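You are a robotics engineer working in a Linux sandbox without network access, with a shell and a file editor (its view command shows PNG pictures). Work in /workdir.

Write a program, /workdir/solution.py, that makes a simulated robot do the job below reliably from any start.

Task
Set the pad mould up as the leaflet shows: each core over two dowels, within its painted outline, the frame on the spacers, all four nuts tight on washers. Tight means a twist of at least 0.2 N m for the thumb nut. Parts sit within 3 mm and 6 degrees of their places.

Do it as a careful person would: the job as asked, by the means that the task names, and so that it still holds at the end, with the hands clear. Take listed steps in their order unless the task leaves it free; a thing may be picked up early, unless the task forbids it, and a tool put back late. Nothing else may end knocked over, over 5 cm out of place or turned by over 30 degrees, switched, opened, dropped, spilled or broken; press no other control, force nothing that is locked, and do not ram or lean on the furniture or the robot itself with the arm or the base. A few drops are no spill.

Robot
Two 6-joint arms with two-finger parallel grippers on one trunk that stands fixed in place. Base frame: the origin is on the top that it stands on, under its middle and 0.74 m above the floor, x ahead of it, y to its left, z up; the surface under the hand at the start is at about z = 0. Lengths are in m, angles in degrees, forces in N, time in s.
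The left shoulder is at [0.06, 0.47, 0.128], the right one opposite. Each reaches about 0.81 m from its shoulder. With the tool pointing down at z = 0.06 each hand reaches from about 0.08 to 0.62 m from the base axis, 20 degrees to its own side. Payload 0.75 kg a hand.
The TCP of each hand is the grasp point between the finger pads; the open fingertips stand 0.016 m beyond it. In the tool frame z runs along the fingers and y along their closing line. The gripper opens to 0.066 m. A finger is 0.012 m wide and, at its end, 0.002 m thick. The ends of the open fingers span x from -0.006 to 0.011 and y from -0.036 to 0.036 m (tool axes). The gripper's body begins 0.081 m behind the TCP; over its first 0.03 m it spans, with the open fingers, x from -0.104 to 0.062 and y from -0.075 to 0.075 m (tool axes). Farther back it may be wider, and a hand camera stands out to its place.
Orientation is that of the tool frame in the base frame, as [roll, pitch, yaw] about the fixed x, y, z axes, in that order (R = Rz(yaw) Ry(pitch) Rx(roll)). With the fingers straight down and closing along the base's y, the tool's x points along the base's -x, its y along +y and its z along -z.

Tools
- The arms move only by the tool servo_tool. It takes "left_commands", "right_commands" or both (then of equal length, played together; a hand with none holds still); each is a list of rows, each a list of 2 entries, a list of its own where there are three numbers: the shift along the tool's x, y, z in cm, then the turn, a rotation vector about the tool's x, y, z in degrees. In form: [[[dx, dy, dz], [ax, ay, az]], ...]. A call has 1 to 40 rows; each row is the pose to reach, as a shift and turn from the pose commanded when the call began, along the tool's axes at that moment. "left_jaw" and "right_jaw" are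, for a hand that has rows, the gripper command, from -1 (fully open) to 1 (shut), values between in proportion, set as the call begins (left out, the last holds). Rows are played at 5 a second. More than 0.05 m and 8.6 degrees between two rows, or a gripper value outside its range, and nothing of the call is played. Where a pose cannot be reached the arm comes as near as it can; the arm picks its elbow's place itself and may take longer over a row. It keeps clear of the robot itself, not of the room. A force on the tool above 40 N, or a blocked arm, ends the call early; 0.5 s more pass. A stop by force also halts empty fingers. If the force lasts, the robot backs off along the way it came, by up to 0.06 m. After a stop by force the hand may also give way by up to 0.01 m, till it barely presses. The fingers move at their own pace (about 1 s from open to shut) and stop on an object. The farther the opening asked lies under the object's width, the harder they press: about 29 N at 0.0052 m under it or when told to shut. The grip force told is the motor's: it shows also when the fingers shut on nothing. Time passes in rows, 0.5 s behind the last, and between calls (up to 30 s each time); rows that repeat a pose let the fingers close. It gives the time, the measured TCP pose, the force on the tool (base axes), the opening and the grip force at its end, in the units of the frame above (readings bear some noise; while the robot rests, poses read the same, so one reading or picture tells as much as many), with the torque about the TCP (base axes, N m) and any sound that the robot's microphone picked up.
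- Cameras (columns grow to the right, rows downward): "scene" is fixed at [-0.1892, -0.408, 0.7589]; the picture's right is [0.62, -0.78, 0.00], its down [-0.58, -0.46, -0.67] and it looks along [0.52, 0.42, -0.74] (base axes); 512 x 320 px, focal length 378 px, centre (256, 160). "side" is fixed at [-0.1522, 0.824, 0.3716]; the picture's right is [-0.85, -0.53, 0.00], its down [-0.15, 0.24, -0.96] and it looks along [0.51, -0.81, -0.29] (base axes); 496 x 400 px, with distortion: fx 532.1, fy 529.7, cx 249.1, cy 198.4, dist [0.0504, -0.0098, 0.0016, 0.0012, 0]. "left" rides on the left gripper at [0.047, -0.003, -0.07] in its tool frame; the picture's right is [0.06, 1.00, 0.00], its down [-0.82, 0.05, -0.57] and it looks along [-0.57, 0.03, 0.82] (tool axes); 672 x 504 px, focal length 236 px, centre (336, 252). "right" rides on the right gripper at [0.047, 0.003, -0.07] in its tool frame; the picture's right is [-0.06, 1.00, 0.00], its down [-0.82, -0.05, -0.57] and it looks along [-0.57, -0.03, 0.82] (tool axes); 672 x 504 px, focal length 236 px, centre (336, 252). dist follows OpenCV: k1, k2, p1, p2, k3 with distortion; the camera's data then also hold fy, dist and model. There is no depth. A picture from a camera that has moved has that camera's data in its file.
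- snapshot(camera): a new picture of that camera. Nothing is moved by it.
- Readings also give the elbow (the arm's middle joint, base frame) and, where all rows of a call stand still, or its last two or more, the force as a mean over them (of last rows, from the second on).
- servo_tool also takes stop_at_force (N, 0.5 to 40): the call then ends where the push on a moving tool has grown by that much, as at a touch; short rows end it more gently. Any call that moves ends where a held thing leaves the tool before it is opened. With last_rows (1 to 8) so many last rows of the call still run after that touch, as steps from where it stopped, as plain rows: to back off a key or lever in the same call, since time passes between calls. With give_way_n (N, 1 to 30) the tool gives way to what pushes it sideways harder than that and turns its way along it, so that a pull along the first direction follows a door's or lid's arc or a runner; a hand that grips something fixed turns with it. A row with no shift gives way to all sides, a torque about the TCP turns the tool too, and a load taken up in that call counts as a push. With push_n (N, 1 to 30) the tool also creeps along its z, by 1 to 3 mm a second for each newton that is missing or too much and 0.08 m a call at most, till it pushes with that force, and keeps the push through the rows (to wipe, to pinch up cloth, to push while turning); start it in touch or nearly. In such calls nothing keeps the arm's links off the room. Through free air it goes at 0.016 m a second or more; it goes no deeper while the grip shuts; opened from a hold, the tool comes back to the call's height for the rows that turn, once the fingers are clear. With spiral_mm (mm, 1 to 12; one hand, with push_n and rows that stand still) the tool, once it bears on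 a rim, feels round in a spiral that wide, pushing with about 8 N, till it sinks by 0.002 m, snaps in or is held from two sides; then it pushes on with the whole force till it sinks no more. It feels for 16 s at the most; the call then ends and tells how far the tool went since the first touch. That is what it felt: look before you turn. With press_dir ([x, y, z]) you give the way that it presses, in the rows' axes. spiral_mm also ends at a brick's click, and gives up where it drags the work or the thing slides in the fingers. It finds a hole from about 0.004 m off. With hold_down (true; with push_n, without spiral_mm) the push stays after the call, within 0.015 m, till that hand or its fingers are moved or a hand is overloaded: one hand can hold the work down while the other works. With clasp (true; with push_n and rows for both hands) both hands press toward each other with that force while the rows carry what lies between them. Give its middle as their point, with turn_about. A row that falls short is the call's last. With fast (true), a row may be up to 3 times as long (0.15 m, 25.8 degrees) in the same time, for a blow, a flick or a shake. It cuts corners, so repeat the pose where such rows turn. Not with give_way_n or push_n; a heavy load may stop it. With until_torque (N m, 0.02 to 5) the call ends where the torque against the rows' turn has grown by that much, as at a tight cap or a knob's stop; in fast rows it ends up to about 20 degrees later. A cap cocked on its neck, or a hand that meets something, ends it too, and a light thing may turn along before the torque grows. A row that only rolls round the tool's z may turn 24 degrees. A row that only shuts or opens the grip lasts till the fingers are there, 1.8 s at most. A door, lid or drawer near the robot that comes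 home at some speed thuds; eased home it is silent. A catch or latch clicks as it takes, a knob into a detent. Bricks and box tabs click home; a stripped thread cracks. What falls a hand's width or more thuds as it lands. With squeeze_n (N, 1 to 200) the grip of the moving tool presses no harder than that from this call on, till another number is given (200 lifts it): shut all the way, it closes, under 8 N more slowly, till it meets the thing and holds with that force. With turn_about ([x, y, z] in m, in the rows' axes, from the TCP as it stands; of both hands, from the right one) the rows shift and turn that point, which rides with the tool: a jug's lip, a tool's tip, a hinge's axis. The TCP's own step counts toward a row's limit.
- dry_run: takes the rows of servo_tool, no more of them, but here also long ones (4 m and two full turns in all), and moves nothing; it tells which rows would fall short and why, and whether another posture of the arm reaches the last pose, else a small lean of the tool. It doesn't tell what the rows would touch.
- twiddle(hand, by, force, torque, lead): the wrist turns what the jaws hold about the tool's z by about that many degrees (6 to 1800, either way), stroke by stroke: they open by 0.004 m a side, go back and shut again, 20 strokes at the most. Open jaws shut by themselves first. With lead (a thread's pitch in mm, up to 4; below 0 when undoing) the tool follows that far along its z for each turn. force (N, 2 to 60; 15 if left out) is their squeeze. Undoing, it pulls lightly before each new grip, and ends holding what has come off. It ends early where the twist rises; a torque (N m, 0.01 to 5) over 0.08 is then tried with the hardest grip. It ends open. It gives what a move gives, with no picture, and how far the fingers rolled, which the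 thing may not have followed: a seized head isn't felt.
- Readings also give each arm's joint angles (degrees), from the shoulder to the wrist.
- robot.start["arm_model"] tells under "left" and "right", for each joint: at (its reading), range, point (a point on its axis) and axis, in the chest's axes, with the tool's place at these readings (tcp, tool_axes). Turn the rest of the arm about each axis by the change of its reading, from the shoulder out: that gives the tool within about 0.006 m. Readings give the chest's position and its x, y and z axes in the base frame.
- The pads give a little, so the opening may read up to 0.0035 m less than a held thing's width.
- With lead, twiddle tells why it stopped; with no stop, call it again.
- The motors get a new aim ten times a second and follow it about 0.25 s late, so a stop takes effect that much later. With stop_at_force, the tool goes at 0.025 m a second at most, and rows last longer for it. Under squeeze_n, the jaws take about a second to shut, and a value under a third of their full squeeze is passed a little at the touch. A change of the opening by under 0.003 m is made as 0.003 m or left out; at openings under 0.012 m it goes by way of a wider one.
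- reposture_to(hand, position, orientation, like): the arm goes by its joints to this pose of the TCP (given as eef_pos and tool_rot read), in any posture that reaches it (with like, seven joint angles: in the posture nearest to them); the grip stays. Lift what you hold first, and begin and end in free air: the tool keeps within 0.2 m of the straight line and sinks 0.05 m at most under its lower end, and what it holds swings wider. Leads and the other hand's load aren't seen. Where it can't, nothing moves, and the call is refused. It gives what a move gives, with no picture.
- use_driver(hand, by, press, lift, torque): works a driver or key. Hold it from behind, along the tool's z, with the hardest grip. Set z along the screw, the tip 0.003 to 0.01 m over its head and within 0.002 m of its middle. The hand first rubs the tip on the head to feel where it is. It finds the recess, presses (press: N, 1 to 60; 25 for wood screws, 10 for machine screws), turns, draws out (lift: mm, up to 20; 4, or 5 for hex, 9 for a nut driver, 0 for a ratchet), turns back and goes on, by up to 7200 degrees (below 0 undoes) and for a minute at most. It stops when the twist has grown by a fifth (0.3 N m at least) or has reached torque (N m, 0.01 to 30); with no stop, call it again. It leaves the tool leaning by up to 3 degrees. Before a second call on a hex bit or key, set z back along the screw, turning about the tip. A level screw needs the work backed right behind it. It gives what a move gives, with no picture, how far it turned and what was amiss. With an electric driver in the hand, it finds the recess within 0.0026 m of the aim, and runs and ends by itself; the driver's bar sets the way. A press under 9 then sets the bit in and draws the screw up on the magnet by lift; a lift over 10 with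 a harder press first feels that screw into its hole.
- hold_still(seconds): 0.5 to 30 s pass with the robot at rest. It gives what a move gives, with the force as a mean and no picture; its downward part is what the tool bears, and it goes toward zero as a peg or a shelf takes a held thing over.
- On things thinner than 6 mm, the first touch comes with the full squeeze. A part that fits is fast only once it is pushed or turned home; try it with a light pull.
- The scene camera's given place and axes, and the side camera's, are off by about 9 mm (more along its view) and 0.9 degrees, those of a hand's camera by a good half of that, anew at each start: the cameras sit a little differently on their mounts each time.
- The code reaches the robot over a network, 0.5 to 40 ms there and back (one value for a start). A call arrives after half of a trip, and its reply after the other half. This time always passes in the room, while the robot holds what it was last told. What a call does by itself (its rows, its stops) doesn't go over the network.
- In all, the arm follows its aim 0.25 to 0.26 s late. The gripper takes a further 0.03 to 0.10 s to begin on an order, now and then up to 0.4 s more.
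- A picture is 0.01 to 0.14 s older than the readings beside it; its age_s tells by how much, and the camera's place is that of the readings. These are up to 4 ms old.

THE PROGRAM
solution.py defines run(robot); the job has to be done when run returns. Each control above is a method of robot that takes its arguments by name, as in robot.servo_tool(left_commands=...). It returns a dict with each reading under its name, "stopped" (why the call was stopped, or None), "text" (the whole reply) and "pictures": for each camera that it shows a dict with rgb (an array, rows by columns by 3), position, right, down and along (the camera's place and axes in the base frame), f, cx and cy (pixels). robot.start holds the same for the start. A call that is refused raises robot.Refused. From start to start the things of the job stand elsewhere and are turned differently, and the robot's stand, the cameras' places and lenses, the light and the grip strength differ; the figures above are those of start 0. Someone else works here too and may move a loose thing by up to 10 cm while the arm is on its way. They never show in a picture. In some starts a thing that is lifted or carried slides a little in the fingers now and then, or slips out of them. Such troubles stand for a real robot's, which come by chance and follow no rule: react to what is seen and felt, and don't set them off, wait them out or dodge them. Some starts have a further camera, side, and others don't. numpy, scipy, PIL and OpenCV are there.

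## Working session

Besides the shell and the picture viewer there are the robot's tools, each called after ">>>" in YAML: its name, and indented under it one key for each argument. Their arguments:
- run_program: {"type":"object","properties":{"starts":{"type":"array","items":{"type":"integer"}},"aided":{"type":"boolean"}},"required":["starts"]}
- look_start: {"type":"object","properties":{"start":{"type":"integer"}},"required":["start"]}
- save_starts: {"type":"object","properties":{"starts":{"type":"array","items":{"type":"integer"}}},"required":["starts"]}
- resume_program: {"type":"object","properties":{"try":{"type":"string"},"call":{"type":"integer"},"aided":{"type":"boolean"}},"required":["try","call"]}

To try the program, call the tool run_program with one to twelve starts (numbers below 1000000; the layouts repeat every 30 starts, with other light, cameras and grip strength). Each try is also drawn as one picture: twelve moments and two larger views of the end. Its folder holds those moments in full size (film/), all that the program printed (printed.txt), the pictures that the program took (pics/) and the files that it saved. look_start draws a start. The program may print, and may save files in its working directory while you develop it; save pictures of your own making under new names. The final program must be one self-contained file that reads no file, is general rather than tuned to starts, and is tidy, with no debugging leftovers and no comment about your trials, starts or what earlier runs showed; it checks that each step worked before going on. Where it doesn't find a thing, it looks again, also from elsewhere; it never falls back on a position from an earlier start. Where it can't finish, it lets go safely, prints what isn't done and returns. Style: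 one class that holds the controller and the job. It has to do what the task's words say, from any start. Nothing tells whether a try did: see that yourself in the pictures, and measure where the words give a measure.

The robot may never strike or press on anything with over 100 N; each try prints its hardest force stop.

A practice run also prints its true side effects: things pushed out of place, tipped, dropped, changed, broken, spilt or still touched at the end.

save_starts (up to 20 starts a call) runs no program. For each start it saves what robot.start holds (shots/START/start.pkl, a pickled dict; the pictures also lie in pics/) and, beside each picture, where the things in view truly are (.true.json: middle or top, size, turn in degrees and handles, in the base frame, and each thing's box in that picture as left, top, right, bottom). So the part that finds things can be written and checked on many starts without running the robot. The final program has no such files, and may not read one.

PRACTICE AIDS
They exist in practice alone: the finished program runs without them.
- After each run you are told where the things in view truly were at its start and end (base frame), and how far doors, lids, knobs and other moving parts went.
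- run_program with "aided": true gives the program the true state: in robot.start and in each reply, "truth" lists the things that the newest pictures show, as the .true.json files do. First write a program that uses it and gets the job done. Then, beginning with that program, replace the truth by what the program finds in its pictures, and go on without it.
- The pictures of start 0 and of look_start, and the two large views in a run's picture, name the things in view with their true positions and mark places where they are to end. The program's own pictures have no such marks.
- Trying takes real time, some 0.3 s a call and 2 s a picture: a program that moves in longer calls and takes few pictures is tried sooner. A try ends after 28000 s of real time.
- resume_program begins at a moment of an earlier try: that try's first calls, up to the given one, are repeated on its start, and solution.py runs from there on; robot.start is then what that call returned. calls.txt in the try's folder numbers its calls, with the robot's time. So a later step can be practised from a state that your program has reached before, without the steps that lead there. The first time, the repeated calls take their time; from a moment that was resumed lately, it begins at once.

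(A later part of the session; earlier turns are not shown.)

```bash
cd /workdir; wc -l src/*.py dev/*.py; cat solution.py; cat dev/mk.sh; cat dev/dbg.py; for s in 1 5 23; do echo == $s; cat runs/013_start$s/notes.txt | tail -40; done
```

```text
   180 src/a_geo.py
   213 src/b_vis.py
   134 src/c_things.py
   272 src/d_job.py
   215 src/e_find.py
   116 src/f_plan.py
   123 src/g_handle.py
    10 dev/b1.py
    50 dev/b2.py
    28 dev/b3.py
    32 dev/b4.py
    34 dev/c1.py
    43 dev/dbg.py
    27 dev/f1.py
    67 dev/f2.py
    71 dev/f3.py
    36 dev/geo.py
  1253 dev/job.py
    17 dev/k1.py
    26 dev/k2.py
    26 dev/k3.py
    30 dev/k4.py
    20 dev/k5.py
    66 dev/kin.py
    18 dev/l1.py
    44 dev/ld.py
     6 dev/m1.py
    22 dev/m2.py
    29 dev/m3.py
    19 dev/m4.py
     6 dev/m5.py
    16 dev/m6.py
    19 dev/m7.py
    21 dev/m8.py
    10 dev/n1.py
    19 dev/p1.py
    19 dev/p2.py
    23 dev/p3.py
     7 dev/p4.py
    15 dev/p5.py
    20 dev/p6.py
    10 dev/s1.py
    27 dev/t1.py
     9 dev/t2.py
     9 dev/t3.py
     6 dev/tr.py
    82 dev/vis.py
    23 dev/vw.py
  3568 total
import sys; sys.path.insert(0,'/workdir/dev')
from dbg import *
def run(robot):
    J=Debug(robot)
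    try:
        J.tag='tour'; J.get_bearings(); J.state('s0.pkl')
        J.note([sum(m.arm is a for m in J.marks) for a in J.arms])
        for t in J.things: J.note(t.kind.name,t.pose[:3,3]*1000,float(np.arccos(min(t.pose[2,2],1))/DEG),'%.2f'%getattr(t,'score',0))
    finally: J.save()
cd /workdir/src; cat [a-z]_*.py > ../dev/job.py
"""debug wrapper: logs calls and views"""
import pickle, time, sys
from job import *
np.set_printoptions(precision=2,suppress=True,linewidth=170)
class Spy:
    def __init__(s,robot): s._r=robot; s.start=robot.start; s.Refused=robot.Refused; s.n=0; s.t=0; s.truth=None; s.press=None
    def __getattr__(s,name):
        f=getattr(s._r,name)
        def g(**kw):
            t=time.time(); r=f(**kw); s.t+=time.time()-t; s.n+=1; s.truth=r.get('truth',s.truth)
            for l in r.get('text','').split('\n'):
                if 'hardest press' in l and l!=s.press: s.press=l; print(s.n,l)
                if 'sound' in l or 'heard' in l or 'out of reach' in l: print(s.n,l)
            if r.get('stopped'): print(s.n,name,'STOPPED',r['stopped'])
            return r
        return g
class Debug(MouldSetter):
    def __init__(s,robot):
        s.out=open('notes.txt','w'); s.logv=[]; s.moves=[]; s.tag=''; s.t0=time.time(); super().__init__(Spy(robot))
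    def look(s,arm):
        v=super().look(arm); s.logv.append(dict(h=arm.name,q=v.q,width=v.width,camera=v.camera,tag=s.tag,n=s.robot.n,truth=s.robot.truth,png=cv2.imencode('.png',v.rgb)[1])); v.index=len(s.logv)-1; return v
    def follow(s,arm,path,rest=0):
        b=arm.q; super().follow(arm,path,rest)
        s.moves.append(dict(h=arm.name,begin=b,want=path[-1],got=arm.q,aim=backward(arm.aim,arm.shoulder),lag=arm.lag.copy(),n=len(path),tag=s.tag,miss=s.tool(arm)[:3,3]-s.tool(arm,path[-1])[:3,3]))
    def note(s,*a):
        s.out.write(' '.join(['%d'%s.robot.n]+[str(np.round(x,1)).replace('  ',' ') if isinstance(x,(np.ndarray,float,list)) else str(x) for x in a])+'\n'); s.out.flush()
    def shown(s,view,items):
        s.logv[view.index].setdefault('items',[]).extend([(T,E((inv(T)@view.camera)[:3,3])[:,:3] if callable(E) else E[:,:3]) for T,E in items])
    def state(s,name):
        keep={k:v for k,v in s.__dict__.items() if k not in('robot','logv','moves','out','reply')}
        import io
        kinds={id(k):k.name for k in (BASE,FRAME,RACK,BOARD,LEAFLET,*CORES,DOWEL,SPACER,WASHER,NUT)}
        class P(pickle.Pickler):
            def persistent_id(_,o): return kinds.get(id(o))
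        P(open(name,'wb')).dump(keep); s.note('STATE',name)
    def restore(s,name):
        kinds={k.name:k for k in (BASE,FRAME,RACK,BOARD,LEAFLET,*CORES,DOWEL,SPACER,WASHER,NUT)}
        class U(pickle.Unpickler):
            def persistent_load(_,n): return kinds[n]
        s.__dict__.update(U(open(name,'rb')).load()); s.t0=time.time()
    def save(s,**extra):
        pickle.dump(dict(views=s.logv,moves=s.moves,arms={a.name:dict(faults=a.faults,mount=a.mount,shoulder=a.shoulder) for a in s.arms},base=s.base.pose if s.base else None,leaflet=s.leaflet.pose,marks=[dict(h=m.arm.name,q=m.q,name=m.thing.kind.name,seen=m.seen,weight=m.weight) for m in s.marks],truth=s.robot.start.get('truth'),**extra),open('log.pkl','wb'))
        print('calls',s.robot.n,'sim',s.reply['time_s'],'real %.0f in calls %.0f'%(time.time()-s.t0,s.robot.t))
== 1
104 STATE s0.pkl
104 [ 33 117]
104 mould base [347.5 104.3 22. ] 0.0 0.00
104 board of large parts [362.8 392.4  8. ] 0.0 0.00
104 clamp frame [492.2 439.4 14. ] 0.0 0.00
104 left pad core [277.5 327.8  8. ] 0.0 0.00
104 right pad core [237.8 495.9  8. ] 0.0 0.00
104 board of small parts [ 358.3 -182.2  8. ] 0.0 0.00
104 thumb nut [ 257.1 -171.7  15. ] 0.0 0.56
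104 thumb nut [ 182.2 -203.9  7. ] 0.0 0.48
104 thumb nut [ 497.5 -301.3  9.1] 17.5 0.41
104 thumb nut [ 72.2 -235.5  7. ] 0.0 0.37
104 washer [ 326.4 -155.1  18. ] 0.0 0.73
104 washer [ 325.6 -263.5  18. ] 0.0 0.69
104 washer [ 325.9 -209.3  18. ] 0.0 0.68
104 washer [ 326.8 -100.9  18. ] 0.0 0.65
104 spacer [364.7 -55.8  8.6] 90.0 0.67
104 spacer [ 484.8 -141.3  14. ] 0.0 0.63
104 spacer [ 486.2 -203.6  14. ] 0.0 0.61
104 spacer [ 442.5 -224.9  14. ] 0.0 0.56
104 dowel [ 261.8 -108.6  21.5] 0.0 0.44
104 dowel [ 427.3 -250.5  21.5] 0.0 0.42
104 dowel [ 447.4 -184.9  21.5] 0.0 0.40
104 dowel [388.7  1.8 35.5] 0.0 0.29
== 5
104 STATE s0.pkl
104 [31 79]
104 mould base [243.1 12.5 22. ] 0.0 0.00
104 board of large parts [358.6 289.3  8. ] 0.0 0.00
104 clamp frame [410.7 291.3 14. ] 0.0 0.00
104 left pad core [274.6 216.6  8. ] 0.0 0.00
104 right pad core [245.7 379.9  8. ] 0.0 0.00
104 board of small parts [ 352.3 -281.2  8. ] 0.0 0.00
104 thumb nut [ 150.8 -380.9  7. ] 0.0 0.60
104 thumb nut [ 273.4 -406.2  7. ] 0.0 0.53
104 thumb nut [ 210.7 -175.  12.8] 52.9 0.50
104 thumb nut [ 88. -306.7  7. ] 0.0 0.41
104 washer [ 320.7 -199.8  18. ] 0.0 0.67
104 washer [ 319.9 -362.1  18. ] 0.0 0.66
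104 washer [ 320.3 -307.9  18. ] 0.0 0.64
104 washer [ 320.4 -253.9  18. ] 0.0 0.62
104 spacer [ 384.3 -200.4  15.7] 0.0 0.57
104 spacer [ 386.4 -288.1  15.9] 4.8 0.51
104 spacer [ 483.2 -244.9  16.5] 3.9 0.50
104 spacer [ 472.3 -205.7  16.9] 5.1 0.50
104 dowel [ 423.7 -364.  21.5] 0.0 0.51
104 dowel [ 462.3 -290.8  21.5] 0.0 0.47
104 dowel [ 463.8 -334.  21.5] 0.0 0.46
104 dowel [ 497.3 -172.1  13.5] 0.0 0.38
== 23
104 STATE s0.pkl
104 [ 38 107]
104 mould base [226.9 95.7 22. ] 0.0 0.00
104 board of large parts [300. 398.  8.] 0.0 0.00
104 clamp frame [352.1 398.4 14. ] 0.0 0.00
104 left pad core [233.1 313.6  8. ] 0.0 0.00
104 right pad core [215.9 487.4  8. ] 0.0 0.00
104 board of small parts [ 303.5 -176.9  8. ] 0.0 0.00
104 thumb nut [ 97.1 -273.9  7. ] 0.0 0.58
104 thumb nut [ 93.7 -183.5  7. ] 0.0 0.56
104 thumb nut [ 207.8 -257.3  15. ] 0.0 0.55
104 thumb nut [ 377.7 -204.5  15. ] 0.0 0.43
104 washer [ 272. -258.3  18. ] 0.0 0.71
104 washer [ 271.3 -150.3  18. ] 0.0 0.62
104 washer [270.8 -96.2 18.7] 0.0 0.59
104 washer [ 271.6 -203.9  20. ] 4.5 0.50
104 spacer [ 212. -126.3  14. ] 0.0 0.66
104 spacer [308.5 -68.7 15.8] 3.6 0.57
104 spacer [437.9 -97.  14. ] 0.0 0.56
104 spacer [ 429.8 -258.1  16. ] 4.5 0.51
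104 dowel [ 422.2 -130.1  21.5] 0.0 0.48
104 dowel [ 353. -271.7  21.5] 0.0 0.47
104 dowel [ 425.1 -204.9  21.5] 0.0 0.45
104 dowel [404.4 -46.5  5. ] 90.0 0.31
```

```bash
cd /workdir; cat src/a_geo.py src/b_vis.py
```

```text
"""Sets up the pad mould: dowels, cores, spacers, clamp frame, washers and thumb nuts.

Lengths are in metres and angles in radians. Poses are 4 x 4 matrices in the base frame.
"""
from types import SimpleNamespace as Record

import cv2
import numpy as np
from scipy.optimize import least_squares
from scipy.spatial.transform import Rotation

MM, DEG = 1e-3, np.pi / 180
UP = np.array([0.0, 0.0, 1.0])
inv, norm = np.linalg.inv, np.linalg.norm


# ---------------------------------------------------------------------------------- geometry

def unit(v):
    return v / (norm(v, axis=-1, keepdims=True) + 1e-12)


def turn(v):
    """Rotation matrices of rotation vectors."""
    v = np.asarray(v, float)
    angle = norm(v, axis=-1)[..., None, None]
    K = (v @ np.cross(np.eye(3), np.eye(3)[:, None]).reshape(3, 9)).reshape(v.shape[:-1] + (3, 3))
    return np.eye(3) + np.sinc(angle / np.pi) * K + np.sinc(angle / np.pi / 2) ** 2 / 2 * K @ K


def about(axis, angle):
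    c, s = np.cos(angle), np.sin(angle)
    i, j = (axis + 1) % 3, (axis + 2) % 3
    R = np.zeros(np.shape(angle) + (3, 3))
    R[..., axis, axis], R[..., i, i], R[..., j, j], R[..., j, i], R[..., i, j] = 1, c, c, s, -s
    return R


def pose(p, R=np.eye(3)):
    T = np.zeros(np.broadcast_shapes(np.shape(p)[:-1], R.shape[:-2]) + (4, 4))
    T[..., :3, :3], T[..., :3, 3], T[..., 3, 3] = R, p, 1
    return T


def step(x):
    """Pose of a shift and a rotation vector."""
    return pose(x[..., :3], turn(x[..., 3:]))


def twist(T):
    """Shift and rotation vector of a pose."""
    return np.concatenate([T[..., :3, 3], Rotation.from_matrix(T[..., :3, :3]).as_rotvec()], -1)


def moved(T, P):
    return np.asarray(P) @ np.swapaxes(T[..., :3, :3], -1, -2) + (T[:3, 3] if T.ndim == 2 else T[..., None, :3, 3])


def shifted(T, shift):
    return pose(T[..., :3, 3] + shift, T[..., :3, :3])


def flat(x, y, z, yaw):
    return pose([x, y, z], about(2, yaw))


def heading(T):
    return np.arctan2(T[1, 0], T[0, 0])


def levelled(T):
    """The pose of a round thing, turned about its axis so that its y axis is level."""
    return pose(T[:3, 3], about(2, np.arctan2(T[1, 2], T[0, 2])) @ about(1, np.arccos(np.clip(T[2, 2], -1, 1))))


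def pointing(yaw, tilt):
    """Tool axes with level jaws; at yaw 0 the camera is on the -x side, and tilt raises it."""
    return about(2, yaw) @ about(1, tilt + np.pi)


# ---------------------------------------------------------------------------------- the robot

UPPER_ARM, FOREARM, HAND = np.array([0.0596, 0, 0.3]), 0.3, 0.1997
JOINT_LOW = np.array([-75.8, -32, 26, -125, 16, -168]) * DEG
JOINT_HIGH = np.array([75.8, 68, 150, 125, 120, 168]) * DEG
JOINT_PLAY = np.array([0.27, 0.58, 0.48, 0.08, 0.08, 0.25]) * DEG
JOINT_STIFFNESS = np.array([43, 265, 227, 10.4, 37, 10.4])
# Spread of the faults in the readings: joint zeros, sag, tool place, shoulder place.
FAULT_SPREAD = np.r_[[3 * DEG] * 6, [0.05] * 3, [0.7 * MM] * 3, [0.4 * DEG] * 3, [2 * MM] * 3]
FULL_OPEN = 66 * MM
CAMERA_MOUNT = {"left": step(np.r_[0.0473, -0.0028, -0.0700, np.array([-28.05, -26.45, 83.65]) * DEG]),
                "right": step(np.r_[0.0473, 0.0028, -0.0705, np.array([-26.85, -28.54, 90.21]) * DEG])}


def arm_points(q, shoulder):
    """Elbow, wrist and tool pose at joint angles q."""
    R = about(2, q[..., 0])
    elbow = shoulder + R @ about(1, q[..., 1]) @ UPPER_ARM
    R = R @ about(1, q[..., 1] + q[..., 2])
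    wrist = elbow + FOREARM * R[..., 2]
    R = R @ about(2, q[..., 3]) @ about(1, q[..., 4]) @ about(2, q[..., 5])
    return elbow, wrist, pose(wrist + HAND * R[..., 2], R)


def forward(q, shoulder):
    return arm_points(q, shoulder)[2]


def backward(T, shoulder):
    w = T[..., :3, 3] - HAND * T[..., :3, 2] - shoulder
    upper, kink = norm(UPPER_ARM), np.arctan2(UPPER_ARM[0], UPPER_ARM[2])
    bend = np.arccos(np.clip(((w ** 2).sum(-1) - upper ** 2 - FOREARM ** 2) / (2 * upper * FOREARM), -1, 1))
    waist = np.arctan2(w[..., 1], w[..., 0])
    lean = (np.arctan2(np.hypot(w[..., 0], w[..., 1]), w[..., 2])
            - np.arctan2(FOREARM * np.sin(bend), upper + FOREARM * np.cos(bend)))
    W = np.swapaxes(about(2, waist) @ about(1, lean + bend), -1, -2) @ T[..., :3, :3]
    return np.stack([waist, lean - kink, bend + kink, np.arctan2(W[..., 1, 2], W[..., 0, 2]),
                     np.arccos(np.clip(W[..., 2, 2], -1, 1)), np.arctan2(W[..., 2, 1], -W[..., 2, 0])], -1)


def joint_faults(q, faults):
    """True joint angles less their readings: zero errors, and sag under the arm's weight."""
    fore = FOREARM * np.sin(q[..., 1] + q[..., 2])
    hand = HAND * np.sin(q[..., 1] + q[..., 2] + q[..., 4])
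    none = 0 * fore
    levers = [none, faults[6] * (FOREARM * np.sin(q[..., 1]) + fore), faults[7] * fore, none, faults[8] * hand, none]
    return faults[:6] + np.stack(levers, -1)


def true_tool(q, shoulder, faults):
    return forward(q + joint_faults(q, faults), shoulder + faults[15:]) @ step(faults[9:15])


def joints_for(T, shoulder, faults):
    q = backward(T @ inv(step(faults[9:15])), shoulder + faults[15:])
    return q - joint_faults(q - joint_faults(q, faults), faults)


def least_lean(waist):
    """How far the upper arm may lean back without reaching far past the side of its own foot."""
    room = (0.105 - 0.025 * np.cos(waist)) / (np.abs(np.sin(waist)) + 1e-6) - 0.02
    return np.maximum(-np.arcsin(np.minimum(room / UPPER_ARM[2], 1)), JOINT_LOW[1])


def within_reach(q, margin=0.0):
    return ((q > JOINT_LOW + margin) & (q < JOINT_HIGH - margin)).all(-1) & (q[..., 1] > least_lean(q[..., 0]) + margin)


def limited(q):
    """The nearest allowed joint angles, with the forearm's direction kept where it can be."""
    q = np.array(q)
    excess = np.maximum(least_lean(q[..., 0]) - q[..., 1], 0)
    q[..., 1] += excess
    q[..., 2] -= excess
    return np.clip(q, JOINT_LOW, JOINT_HIGH)


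def hand_spheres(width):
    """The hand as spheres (x, y, z, radius) in the tool's axes."""
    spheres = []
    for z in (15, 12, 9, 5, 0, -6, -12, -19, -27, -36, -46, -58):
        back, front = -1 + 0.365 * (z - 16), np.interp(-z, [-16, 18, 45], [8, 15, 33])
        inner, outer = 0.1 * (16 - z), np.interp(-z, [-16, 18, 35, 50], [2, 16, 24, 28])
        r = (outer - inner) / 2
        for x in np.linspace(back + r, front - r, 3):
            spheres += [(x, side * (width / MM / 2 + inner + r), z, r) for side in (-1, 1)]
    spheres += [(x, y, -92, 18) for x in (-17, 18) for y in np.linspace(-60, 60, 7)]
    spheres += [(51, 0, -75, 14), (-55, 0, -122, 24)] + [(-88, y, -122, 27) for y in (-8, 8)]
    spheres += [(0, 0, z, 38) for z in (-130, -165, -200)]
    return np.array(spheres) * MM


def distance_to(block, P):
    """Signed distance from points to a box or an upright cylinder."""
    over = np.abs(moved(inv(block.pose), P))
    if block.round:
        over = np.stack([np.hypot(over[..., 0], over[..., 1]), over[..., 2]], -1) - block.half[1:]
    else:
        over = over - block.half
    return norm(np.maximum(over, 0), axis=-1) + np.minimum(over.max(-1), 0)


# ---------------------------------------------------------------------------------- pictures

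GAMMA = 2.2
LINEAR = (np.arange(256, dtype=np.float32) / 255) ** GAMMA
BRIGHT, ANY = np.ones(3) / 3, np.zeros(3)


def project(view, P):
    """Pixels and depths of points of the base frame."""
    P = moved(inv(view.camera), P)
    return P[..., :2] / np.maximum(P[..., 2:], 1e-3) * view.f + view.centre, P[..., 2]


def on_plane(view, pixels, z):
    rays = (np.asarray(pixels, float) - view.centre) / view.f @ view.camera[:3, :2].T + view.camera[:3, 2]
    return view.camera[:3, 3] + rays * ((z - view.camera[2, 3]) / np.minimum(rays[..., 2:], -1e-3))


def sample(image, pixels):
    return cv2.remap(image, pixels.astype(np.float32), None, cv2.INTER_LINEAR, borderMode=cv2.BORDER_REPLICATE)


def in_sight(view, pixels, depth):
    u, v = np.moveaxis(np.clip(pixels, 0, np.array(view.free.shape[::-1]) - 1).astype(int), -1, 0)
    return view.free[v, u] & (depth > 0.02)


def outline(points, change=ANY, paint=0.0, closed=True):
    """Edge points as rows: place, tangent, the colour's change towards the outside, half width.

    The inside lies to the left of the tangent. A half width makes it a bright painted line.
    """
    tangents = np.roll(points, -1, 0) - np.roll(points, 1, 0) if closed else np.gradient(points, axis=0)
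    return np.c_[points, unit(tangents), np.tile(np.r_[change, paint], (len(points), 1))]


def reposed(edges, T):
    return np.c_[moved(T, edges[:, :3]), edges[:, 3:6] @ T[:3, :3].T, edges[:, 6:]]


def line(a, b, change=ANY, spacing=4 * MM):
    n = max(2, int(norm(np.subtract(b, a)) / spacing))
    return outline(np.linspace(a, b, 2 * n + 1)[1::2], change, closed=False)


def circle(centre, radius, change=ANY, n=16):
    a = np.arange(n) * 2 * np.pi / n
    return outline(centre + radius * np.c_[np.cos(a), np.sin(a), 0 * a], change)


def rectangle(size, z, change=ANY, spacing=5 * MM):
    corners = np.array([(-1, -1), (1, -1), (1, 1), (-1, 1)]) * np.array(size[:2]) / 2
    return np.vstack([line([*corners[i - 1], z], [*corners[i], z], change, spacing) for i in range(4)])


def find_edges(view, T, edges, reach):
    """Looks across each edge point of a shape at pose T, up to reach pixels, for that edge."""
    pixels, depth = project(view, moved(T, edges[:, :3]))
    keep = in_sight(view, pixels, depth)
    edges, pixels = edges[keep], pixels[keep]
    if not len(edges):
        return Record(points=edges[:, :3], normals=pixels, pixels=pixels, strength=depth[keep], total=0)
    along = unit(project(view, moved(T, edges[:, :3] + 1e-4 * edges[:, 3:6]))[0] - pixels)
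    normals = along[:, ::-1] * [-1, 1]
    offsets = np.arange(-reach - 2.5, reach + 2.6, 0.5)

    def slope(shift):
        at = pixels[:, None] + (offsets + shift)[..., None] * normals[:, None]
        profile = sum(sample(view.linear, at + k * along[:, None]) for k in (-1, 0, 1)) / 3
        profile = cv2.GaussianBlur(profile, (7, 1), 1.2)
        rise = profile[:, 6:-2] - profile[:, 2:-6]
        signed = (rise * edges[:, None, 6:9]).sum(2)
        return np.where(edges[:, 6:9].any(1)[:, None], signed, norm(rise, axis=2) / 3 ** 0.5), profile

    score, profile = slope(0)
    if edges[:, 9].any():
        beside = project(view, moved(T, edges[:, :3] + np.cross(edges[:, 3:6], UP) * edges[:, 9:]))[0]
        half = np.maximum(np.abs(((beside - pixels) * normals).sum(1)), 1)[:, None]
        before, after = slope(-half)[0], -slope(half)[0]
        score = np.where(edges[:, 9:] > 0, (before + after) / 2 - 0.1 * np.abs(before - after), score)
    offsets, rows = offsets[4:-4], np.arange(len(edges))
    seen = score * 255 / GAMMA * (profile[:, 4:-4].mean(2) + 0.004) ** (1 / GAMMA - 1)
    near = np.sqrt(np.maximum(seen, 0)) * np.exp(-0.5 * (offsets / (reach + 0.5)) ** 2)
    peaks = (score[:, 1:-1] >= score[:, :-2]) & (score[:, 1:-1] >= score[:, 2:])
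    i = np.argmax(near[:, 1:-1] * peaks, 1) + 1
    a, b, c = score[rows, i - 1], score[rows, i], score[rows, i + 1]
    offset = offsets[i] + 0.25 * (a - c) / np.minimum(a - 2 * b + c, -1e-9)
    ok = peaks[rows, i - 1] & (seen[rows, i] > 3.5)
    return Record(points=edges[ok, :3], normals=normals[ok], pixels=(pixels + offset[:, None] * normals)[ok],
                  strength=seen[rows, i][ok], total=len(edges))


def fit(views, shape, start, spread, reaches=(6, 3, 2)):
    """The pose near start at which the shape's edges lie best on those in the views.

    shape gives its edges as seen from a place in its own axes; spread tells how far the pose may
    be off along and about these axes. share is the part of the edges in sight that were matched.
    """
    T, prior = start, np.diag(1 / np.maximum(spread, 1e-6) ** 2)
    for reach in reaches:
        found = [find_edges(view, T, shape((inv(T) @ view.camera)[:3, 3]), reach) for view in views]
        strength = np.concatenate([edges.strength for edges in found])
        for k in range(4):
            misses, slopes = [], []
            for view, edges in zip(views, found):
                M = inv(view.camera) @ T
                P = moved(M, edges.points)
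                ray = P[:, :2] / P[:, 2:]
                misses.append(((edges.pixels - view.centre - view.f * ray) * edges.normals).sum(1))
                push = np.c_[edges.normals, -(edges.normals * ray).sum(1)] * view.f / P[:, 2:] @ M[:3, :3]
                slopes.append(np.c_[push, np.cross(edges.points, push)])
            miss, J = np.concatenate(misses), np.vstack(slopes)
            weight = np.minimum(strength / 12, 1) / (1 + (miss / max(0.7, reach * 0.6 ** (k + 1))) ** 2) ** 2
            information = J.T @ (J * weight[:, None])
            pull = J.T @ (weight * miss) - prior @ twist(inv(start) @ T)
            T = T @ step(np.linalg.solve(information + prior, pull))
    total = sum(edges.total for edges in found)
    good = np.abs(miss) < 0.7
    return Record(pose=T, information=information, count=good.sum(), share=good.sum() / max(total, 1), total=total,
                  score=(np.minimum(strength / 12, 1) * np.exp(-(miss / 0.7) ** 2)).sum() / max(total, 1))


class EdgeMap:
    """The level edges on which several views agree, height by height, over a region of the table."""

    def __init__(self, views, region, margin, size, blur):
        self.views, self.size, self.blur, self.rim, self.levels = views, size, blur, int(margin / size) + 2, {}
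        x, y = (np.arange(low - self.rim * size, high + self.rim * size, size) for low, high in (region[:2], region[2:]))
        self.grid = np.dstack([*np.meshgrid(x, y), np.zeros((len(y), len(x)))])
        self.places = self.grid[self.rim:-self.rim, self.rim:-self.rim]

    def level(self, z):
        """Complex numbers: their size is an edge's strength, their angle twice its direction."""
        if z not in self.levels:
            total, count = 0, 0.7
            for view in self.views:
                pixels, depth = project(view, self.grid + UP * z)
                steep = norm(self.grid[..., :2] - view.camera[:2, 3], axis=2) < 1.6 * (view.camera[2, 3] - z)
                seen = in_sight(view, pixels, depth) & steep
                image = sample(cv2.GaussianBlur(view.rgb, (0, 0), 0.5 * self.size / MM), pixels).astype(np.float32)
                slope = cv2.Sobel(image, -1, 0, 1) - 1j * cv2.Sobel(image, -1, 1, 0)
                field = (slope ** 2).mean(2) + 1e-6
                total = total + field / np.abs(field) * np.clip(np.abs(field) ** 0.5 / 32 - 0.25, 0, 1) * seen
                count = count + seen
            field = total / count
            self.levels[z] = [cv2.GaussianBlur(part.astype(np.float32), (0, 0), self.blur) for part in (field.real, field.imag)]
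        return self.levels[z]

    def match(self, edges, T):
        """How well a shape at pose T matches, on the whole and on its worst side, when shifted to each place."""
        points, tangents = moved(T, edges[:, :3]), edges[:, 3:6] @ T[:3, :3].T
        ways = (tangents[:, 0] + 1j * tangents[:, 1]) * np.exp(-1j * np.arctan2(-T[0, 1], T[1, 1]))
        sides = np.round(np.angle(ways) / (np.pi / 2)).astype(int) % 4
        rows, columns = self.places.shape[:2]
        totals = np.zeros((4, rows, columns), np.float32)
        for point, way, side in zip(points, (tangents[:, 0] + 1j * tangents[:, 1]) ** 2, sides):
            u, v = np.round(point[:2] / self.size).astype(int) + self.rim
            for field, weight in zip(self.level(round(point[2] / (3 * MM)) * 3 * MM), (way.real, way.imag)):
                totals[side] += field[v:v + rows, u:u + columns] * float(weight)
        return totals.sum(0) / len(edges) + np.min([total / max((sides == k).sum(), 1) for k, total in enumerate(totals)], 0)

    def search(self, shape, poses, count, apart, allowed=lambda T: 1):
        """The likeliest places for a shape that lies as one of the poses does, best first."""
        found = []
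        for T in poses:
            edges = shape(moved(inv(T), UP * 10))
            score = self.match(edges[::max(1, len(edges) // 60)], T) * allowed(T)
            for _ in range(count // 2):
                _, best, _, (u, v) = cv2.minMaxLoc(score)
                found.append((best, shifted(T, self.places[v, u])))
                score = cv2.circle(score, (u, v), int(apart / self.size), 0, -1)
        corners, chosen = edges[::max(1, len(edges) // 8), :3], []
        for best, T in sorted(found, key=lambda item: -item[0]):
            if len(chosen) < count and best > 0 and all(
                    norm(moved(T, corners) - moved(other, corners), axis=1).max() > apart for other in chosen):
                chosen.append(T)
        return chosen


def finger_edges(width):
    """The straight edges of both fingers that the hand's camera sees against the background."""
    lines = np.array([[(8.89, 2.18, 13.28), (14.46, 14.53, -14.6)], [(2, 0, 14.81), (6, 0, 14.79)],
                      [(-24.16, 6.31, -48.02), (-1.97, 0.08, 12.7)]]) * MM + [0, width / 2, 0]
    return np.vstack([line(*(ends * [1, side, 1])[::-side], BRIGHT, 1.4 * MM) for side in (-1, 1) for ends in lines])


def unhidden(view, mount, width):
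    """The pixels that the fingers leave free."""
    shape = np.array([(-35, 9, -75), (-0.8, -0.3, 16), (8.3, -0.3, 16), (15.1, 16, -18), (16, 60, -38),
                      (14, 90, -50), (-35, 90, -100)]) * MM + [0, width / 2, 0]
    hidden = np.zeros(view.rgb.shape[:2], np.uint8)
    for side in (-1, 1):
        pixels = project(view, moved(view.camera @ inv(mount), shape * [1, side, 1]))[0]
        cv2.fillPoly(hidden, [np.clip(pixels, -9000, 9000).astype(np.int32)], 1)
    hidden[[0, -1]] = hidden[:, [0, -1]] = 1
    return cv2.dilate(hidden, np.ones((7, 7), np.uint8)) == 0


def silhouette(cloud, eye, change=ANY, n=48):
    """The edge points of a convex body, given by points on its surface, as seen from the eye."""
    ahead = unit(cloud.mean(0) - eye)
    right = unit(np.cross(ahead, np.eye(3)[np.argmin(np.abs(ahead))]))
    seen = (cloud - eye) @ np.c_[right, np.cross(ahead, right), ahead]
    seen = seen[:, :2] / seen[:, 2:]
    hull = cv2.convexHull(seen.astype(np.float32), clockwise=True, returnPoints=False)[:, 0]
    hull = np.r_[hull, hull[0]]
    length = np.r_[0, np.cumsum(norm(np.diff(seen[hull], axis=0), axis=1))]
    at = (np.arange(n) + 0.5) / n * length[-1]
    points, before, after = (np.stack([np.interp(at + d, length, c, period=length[-1]) for c in cloud[hull].T], 1)
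                             for d in np.array([0, -0.3, 0.3]) * length[-1] / n)
    return np.c_[points, unit(after - before), np.tile(np.r_[change, 0], (n, 1))]
```

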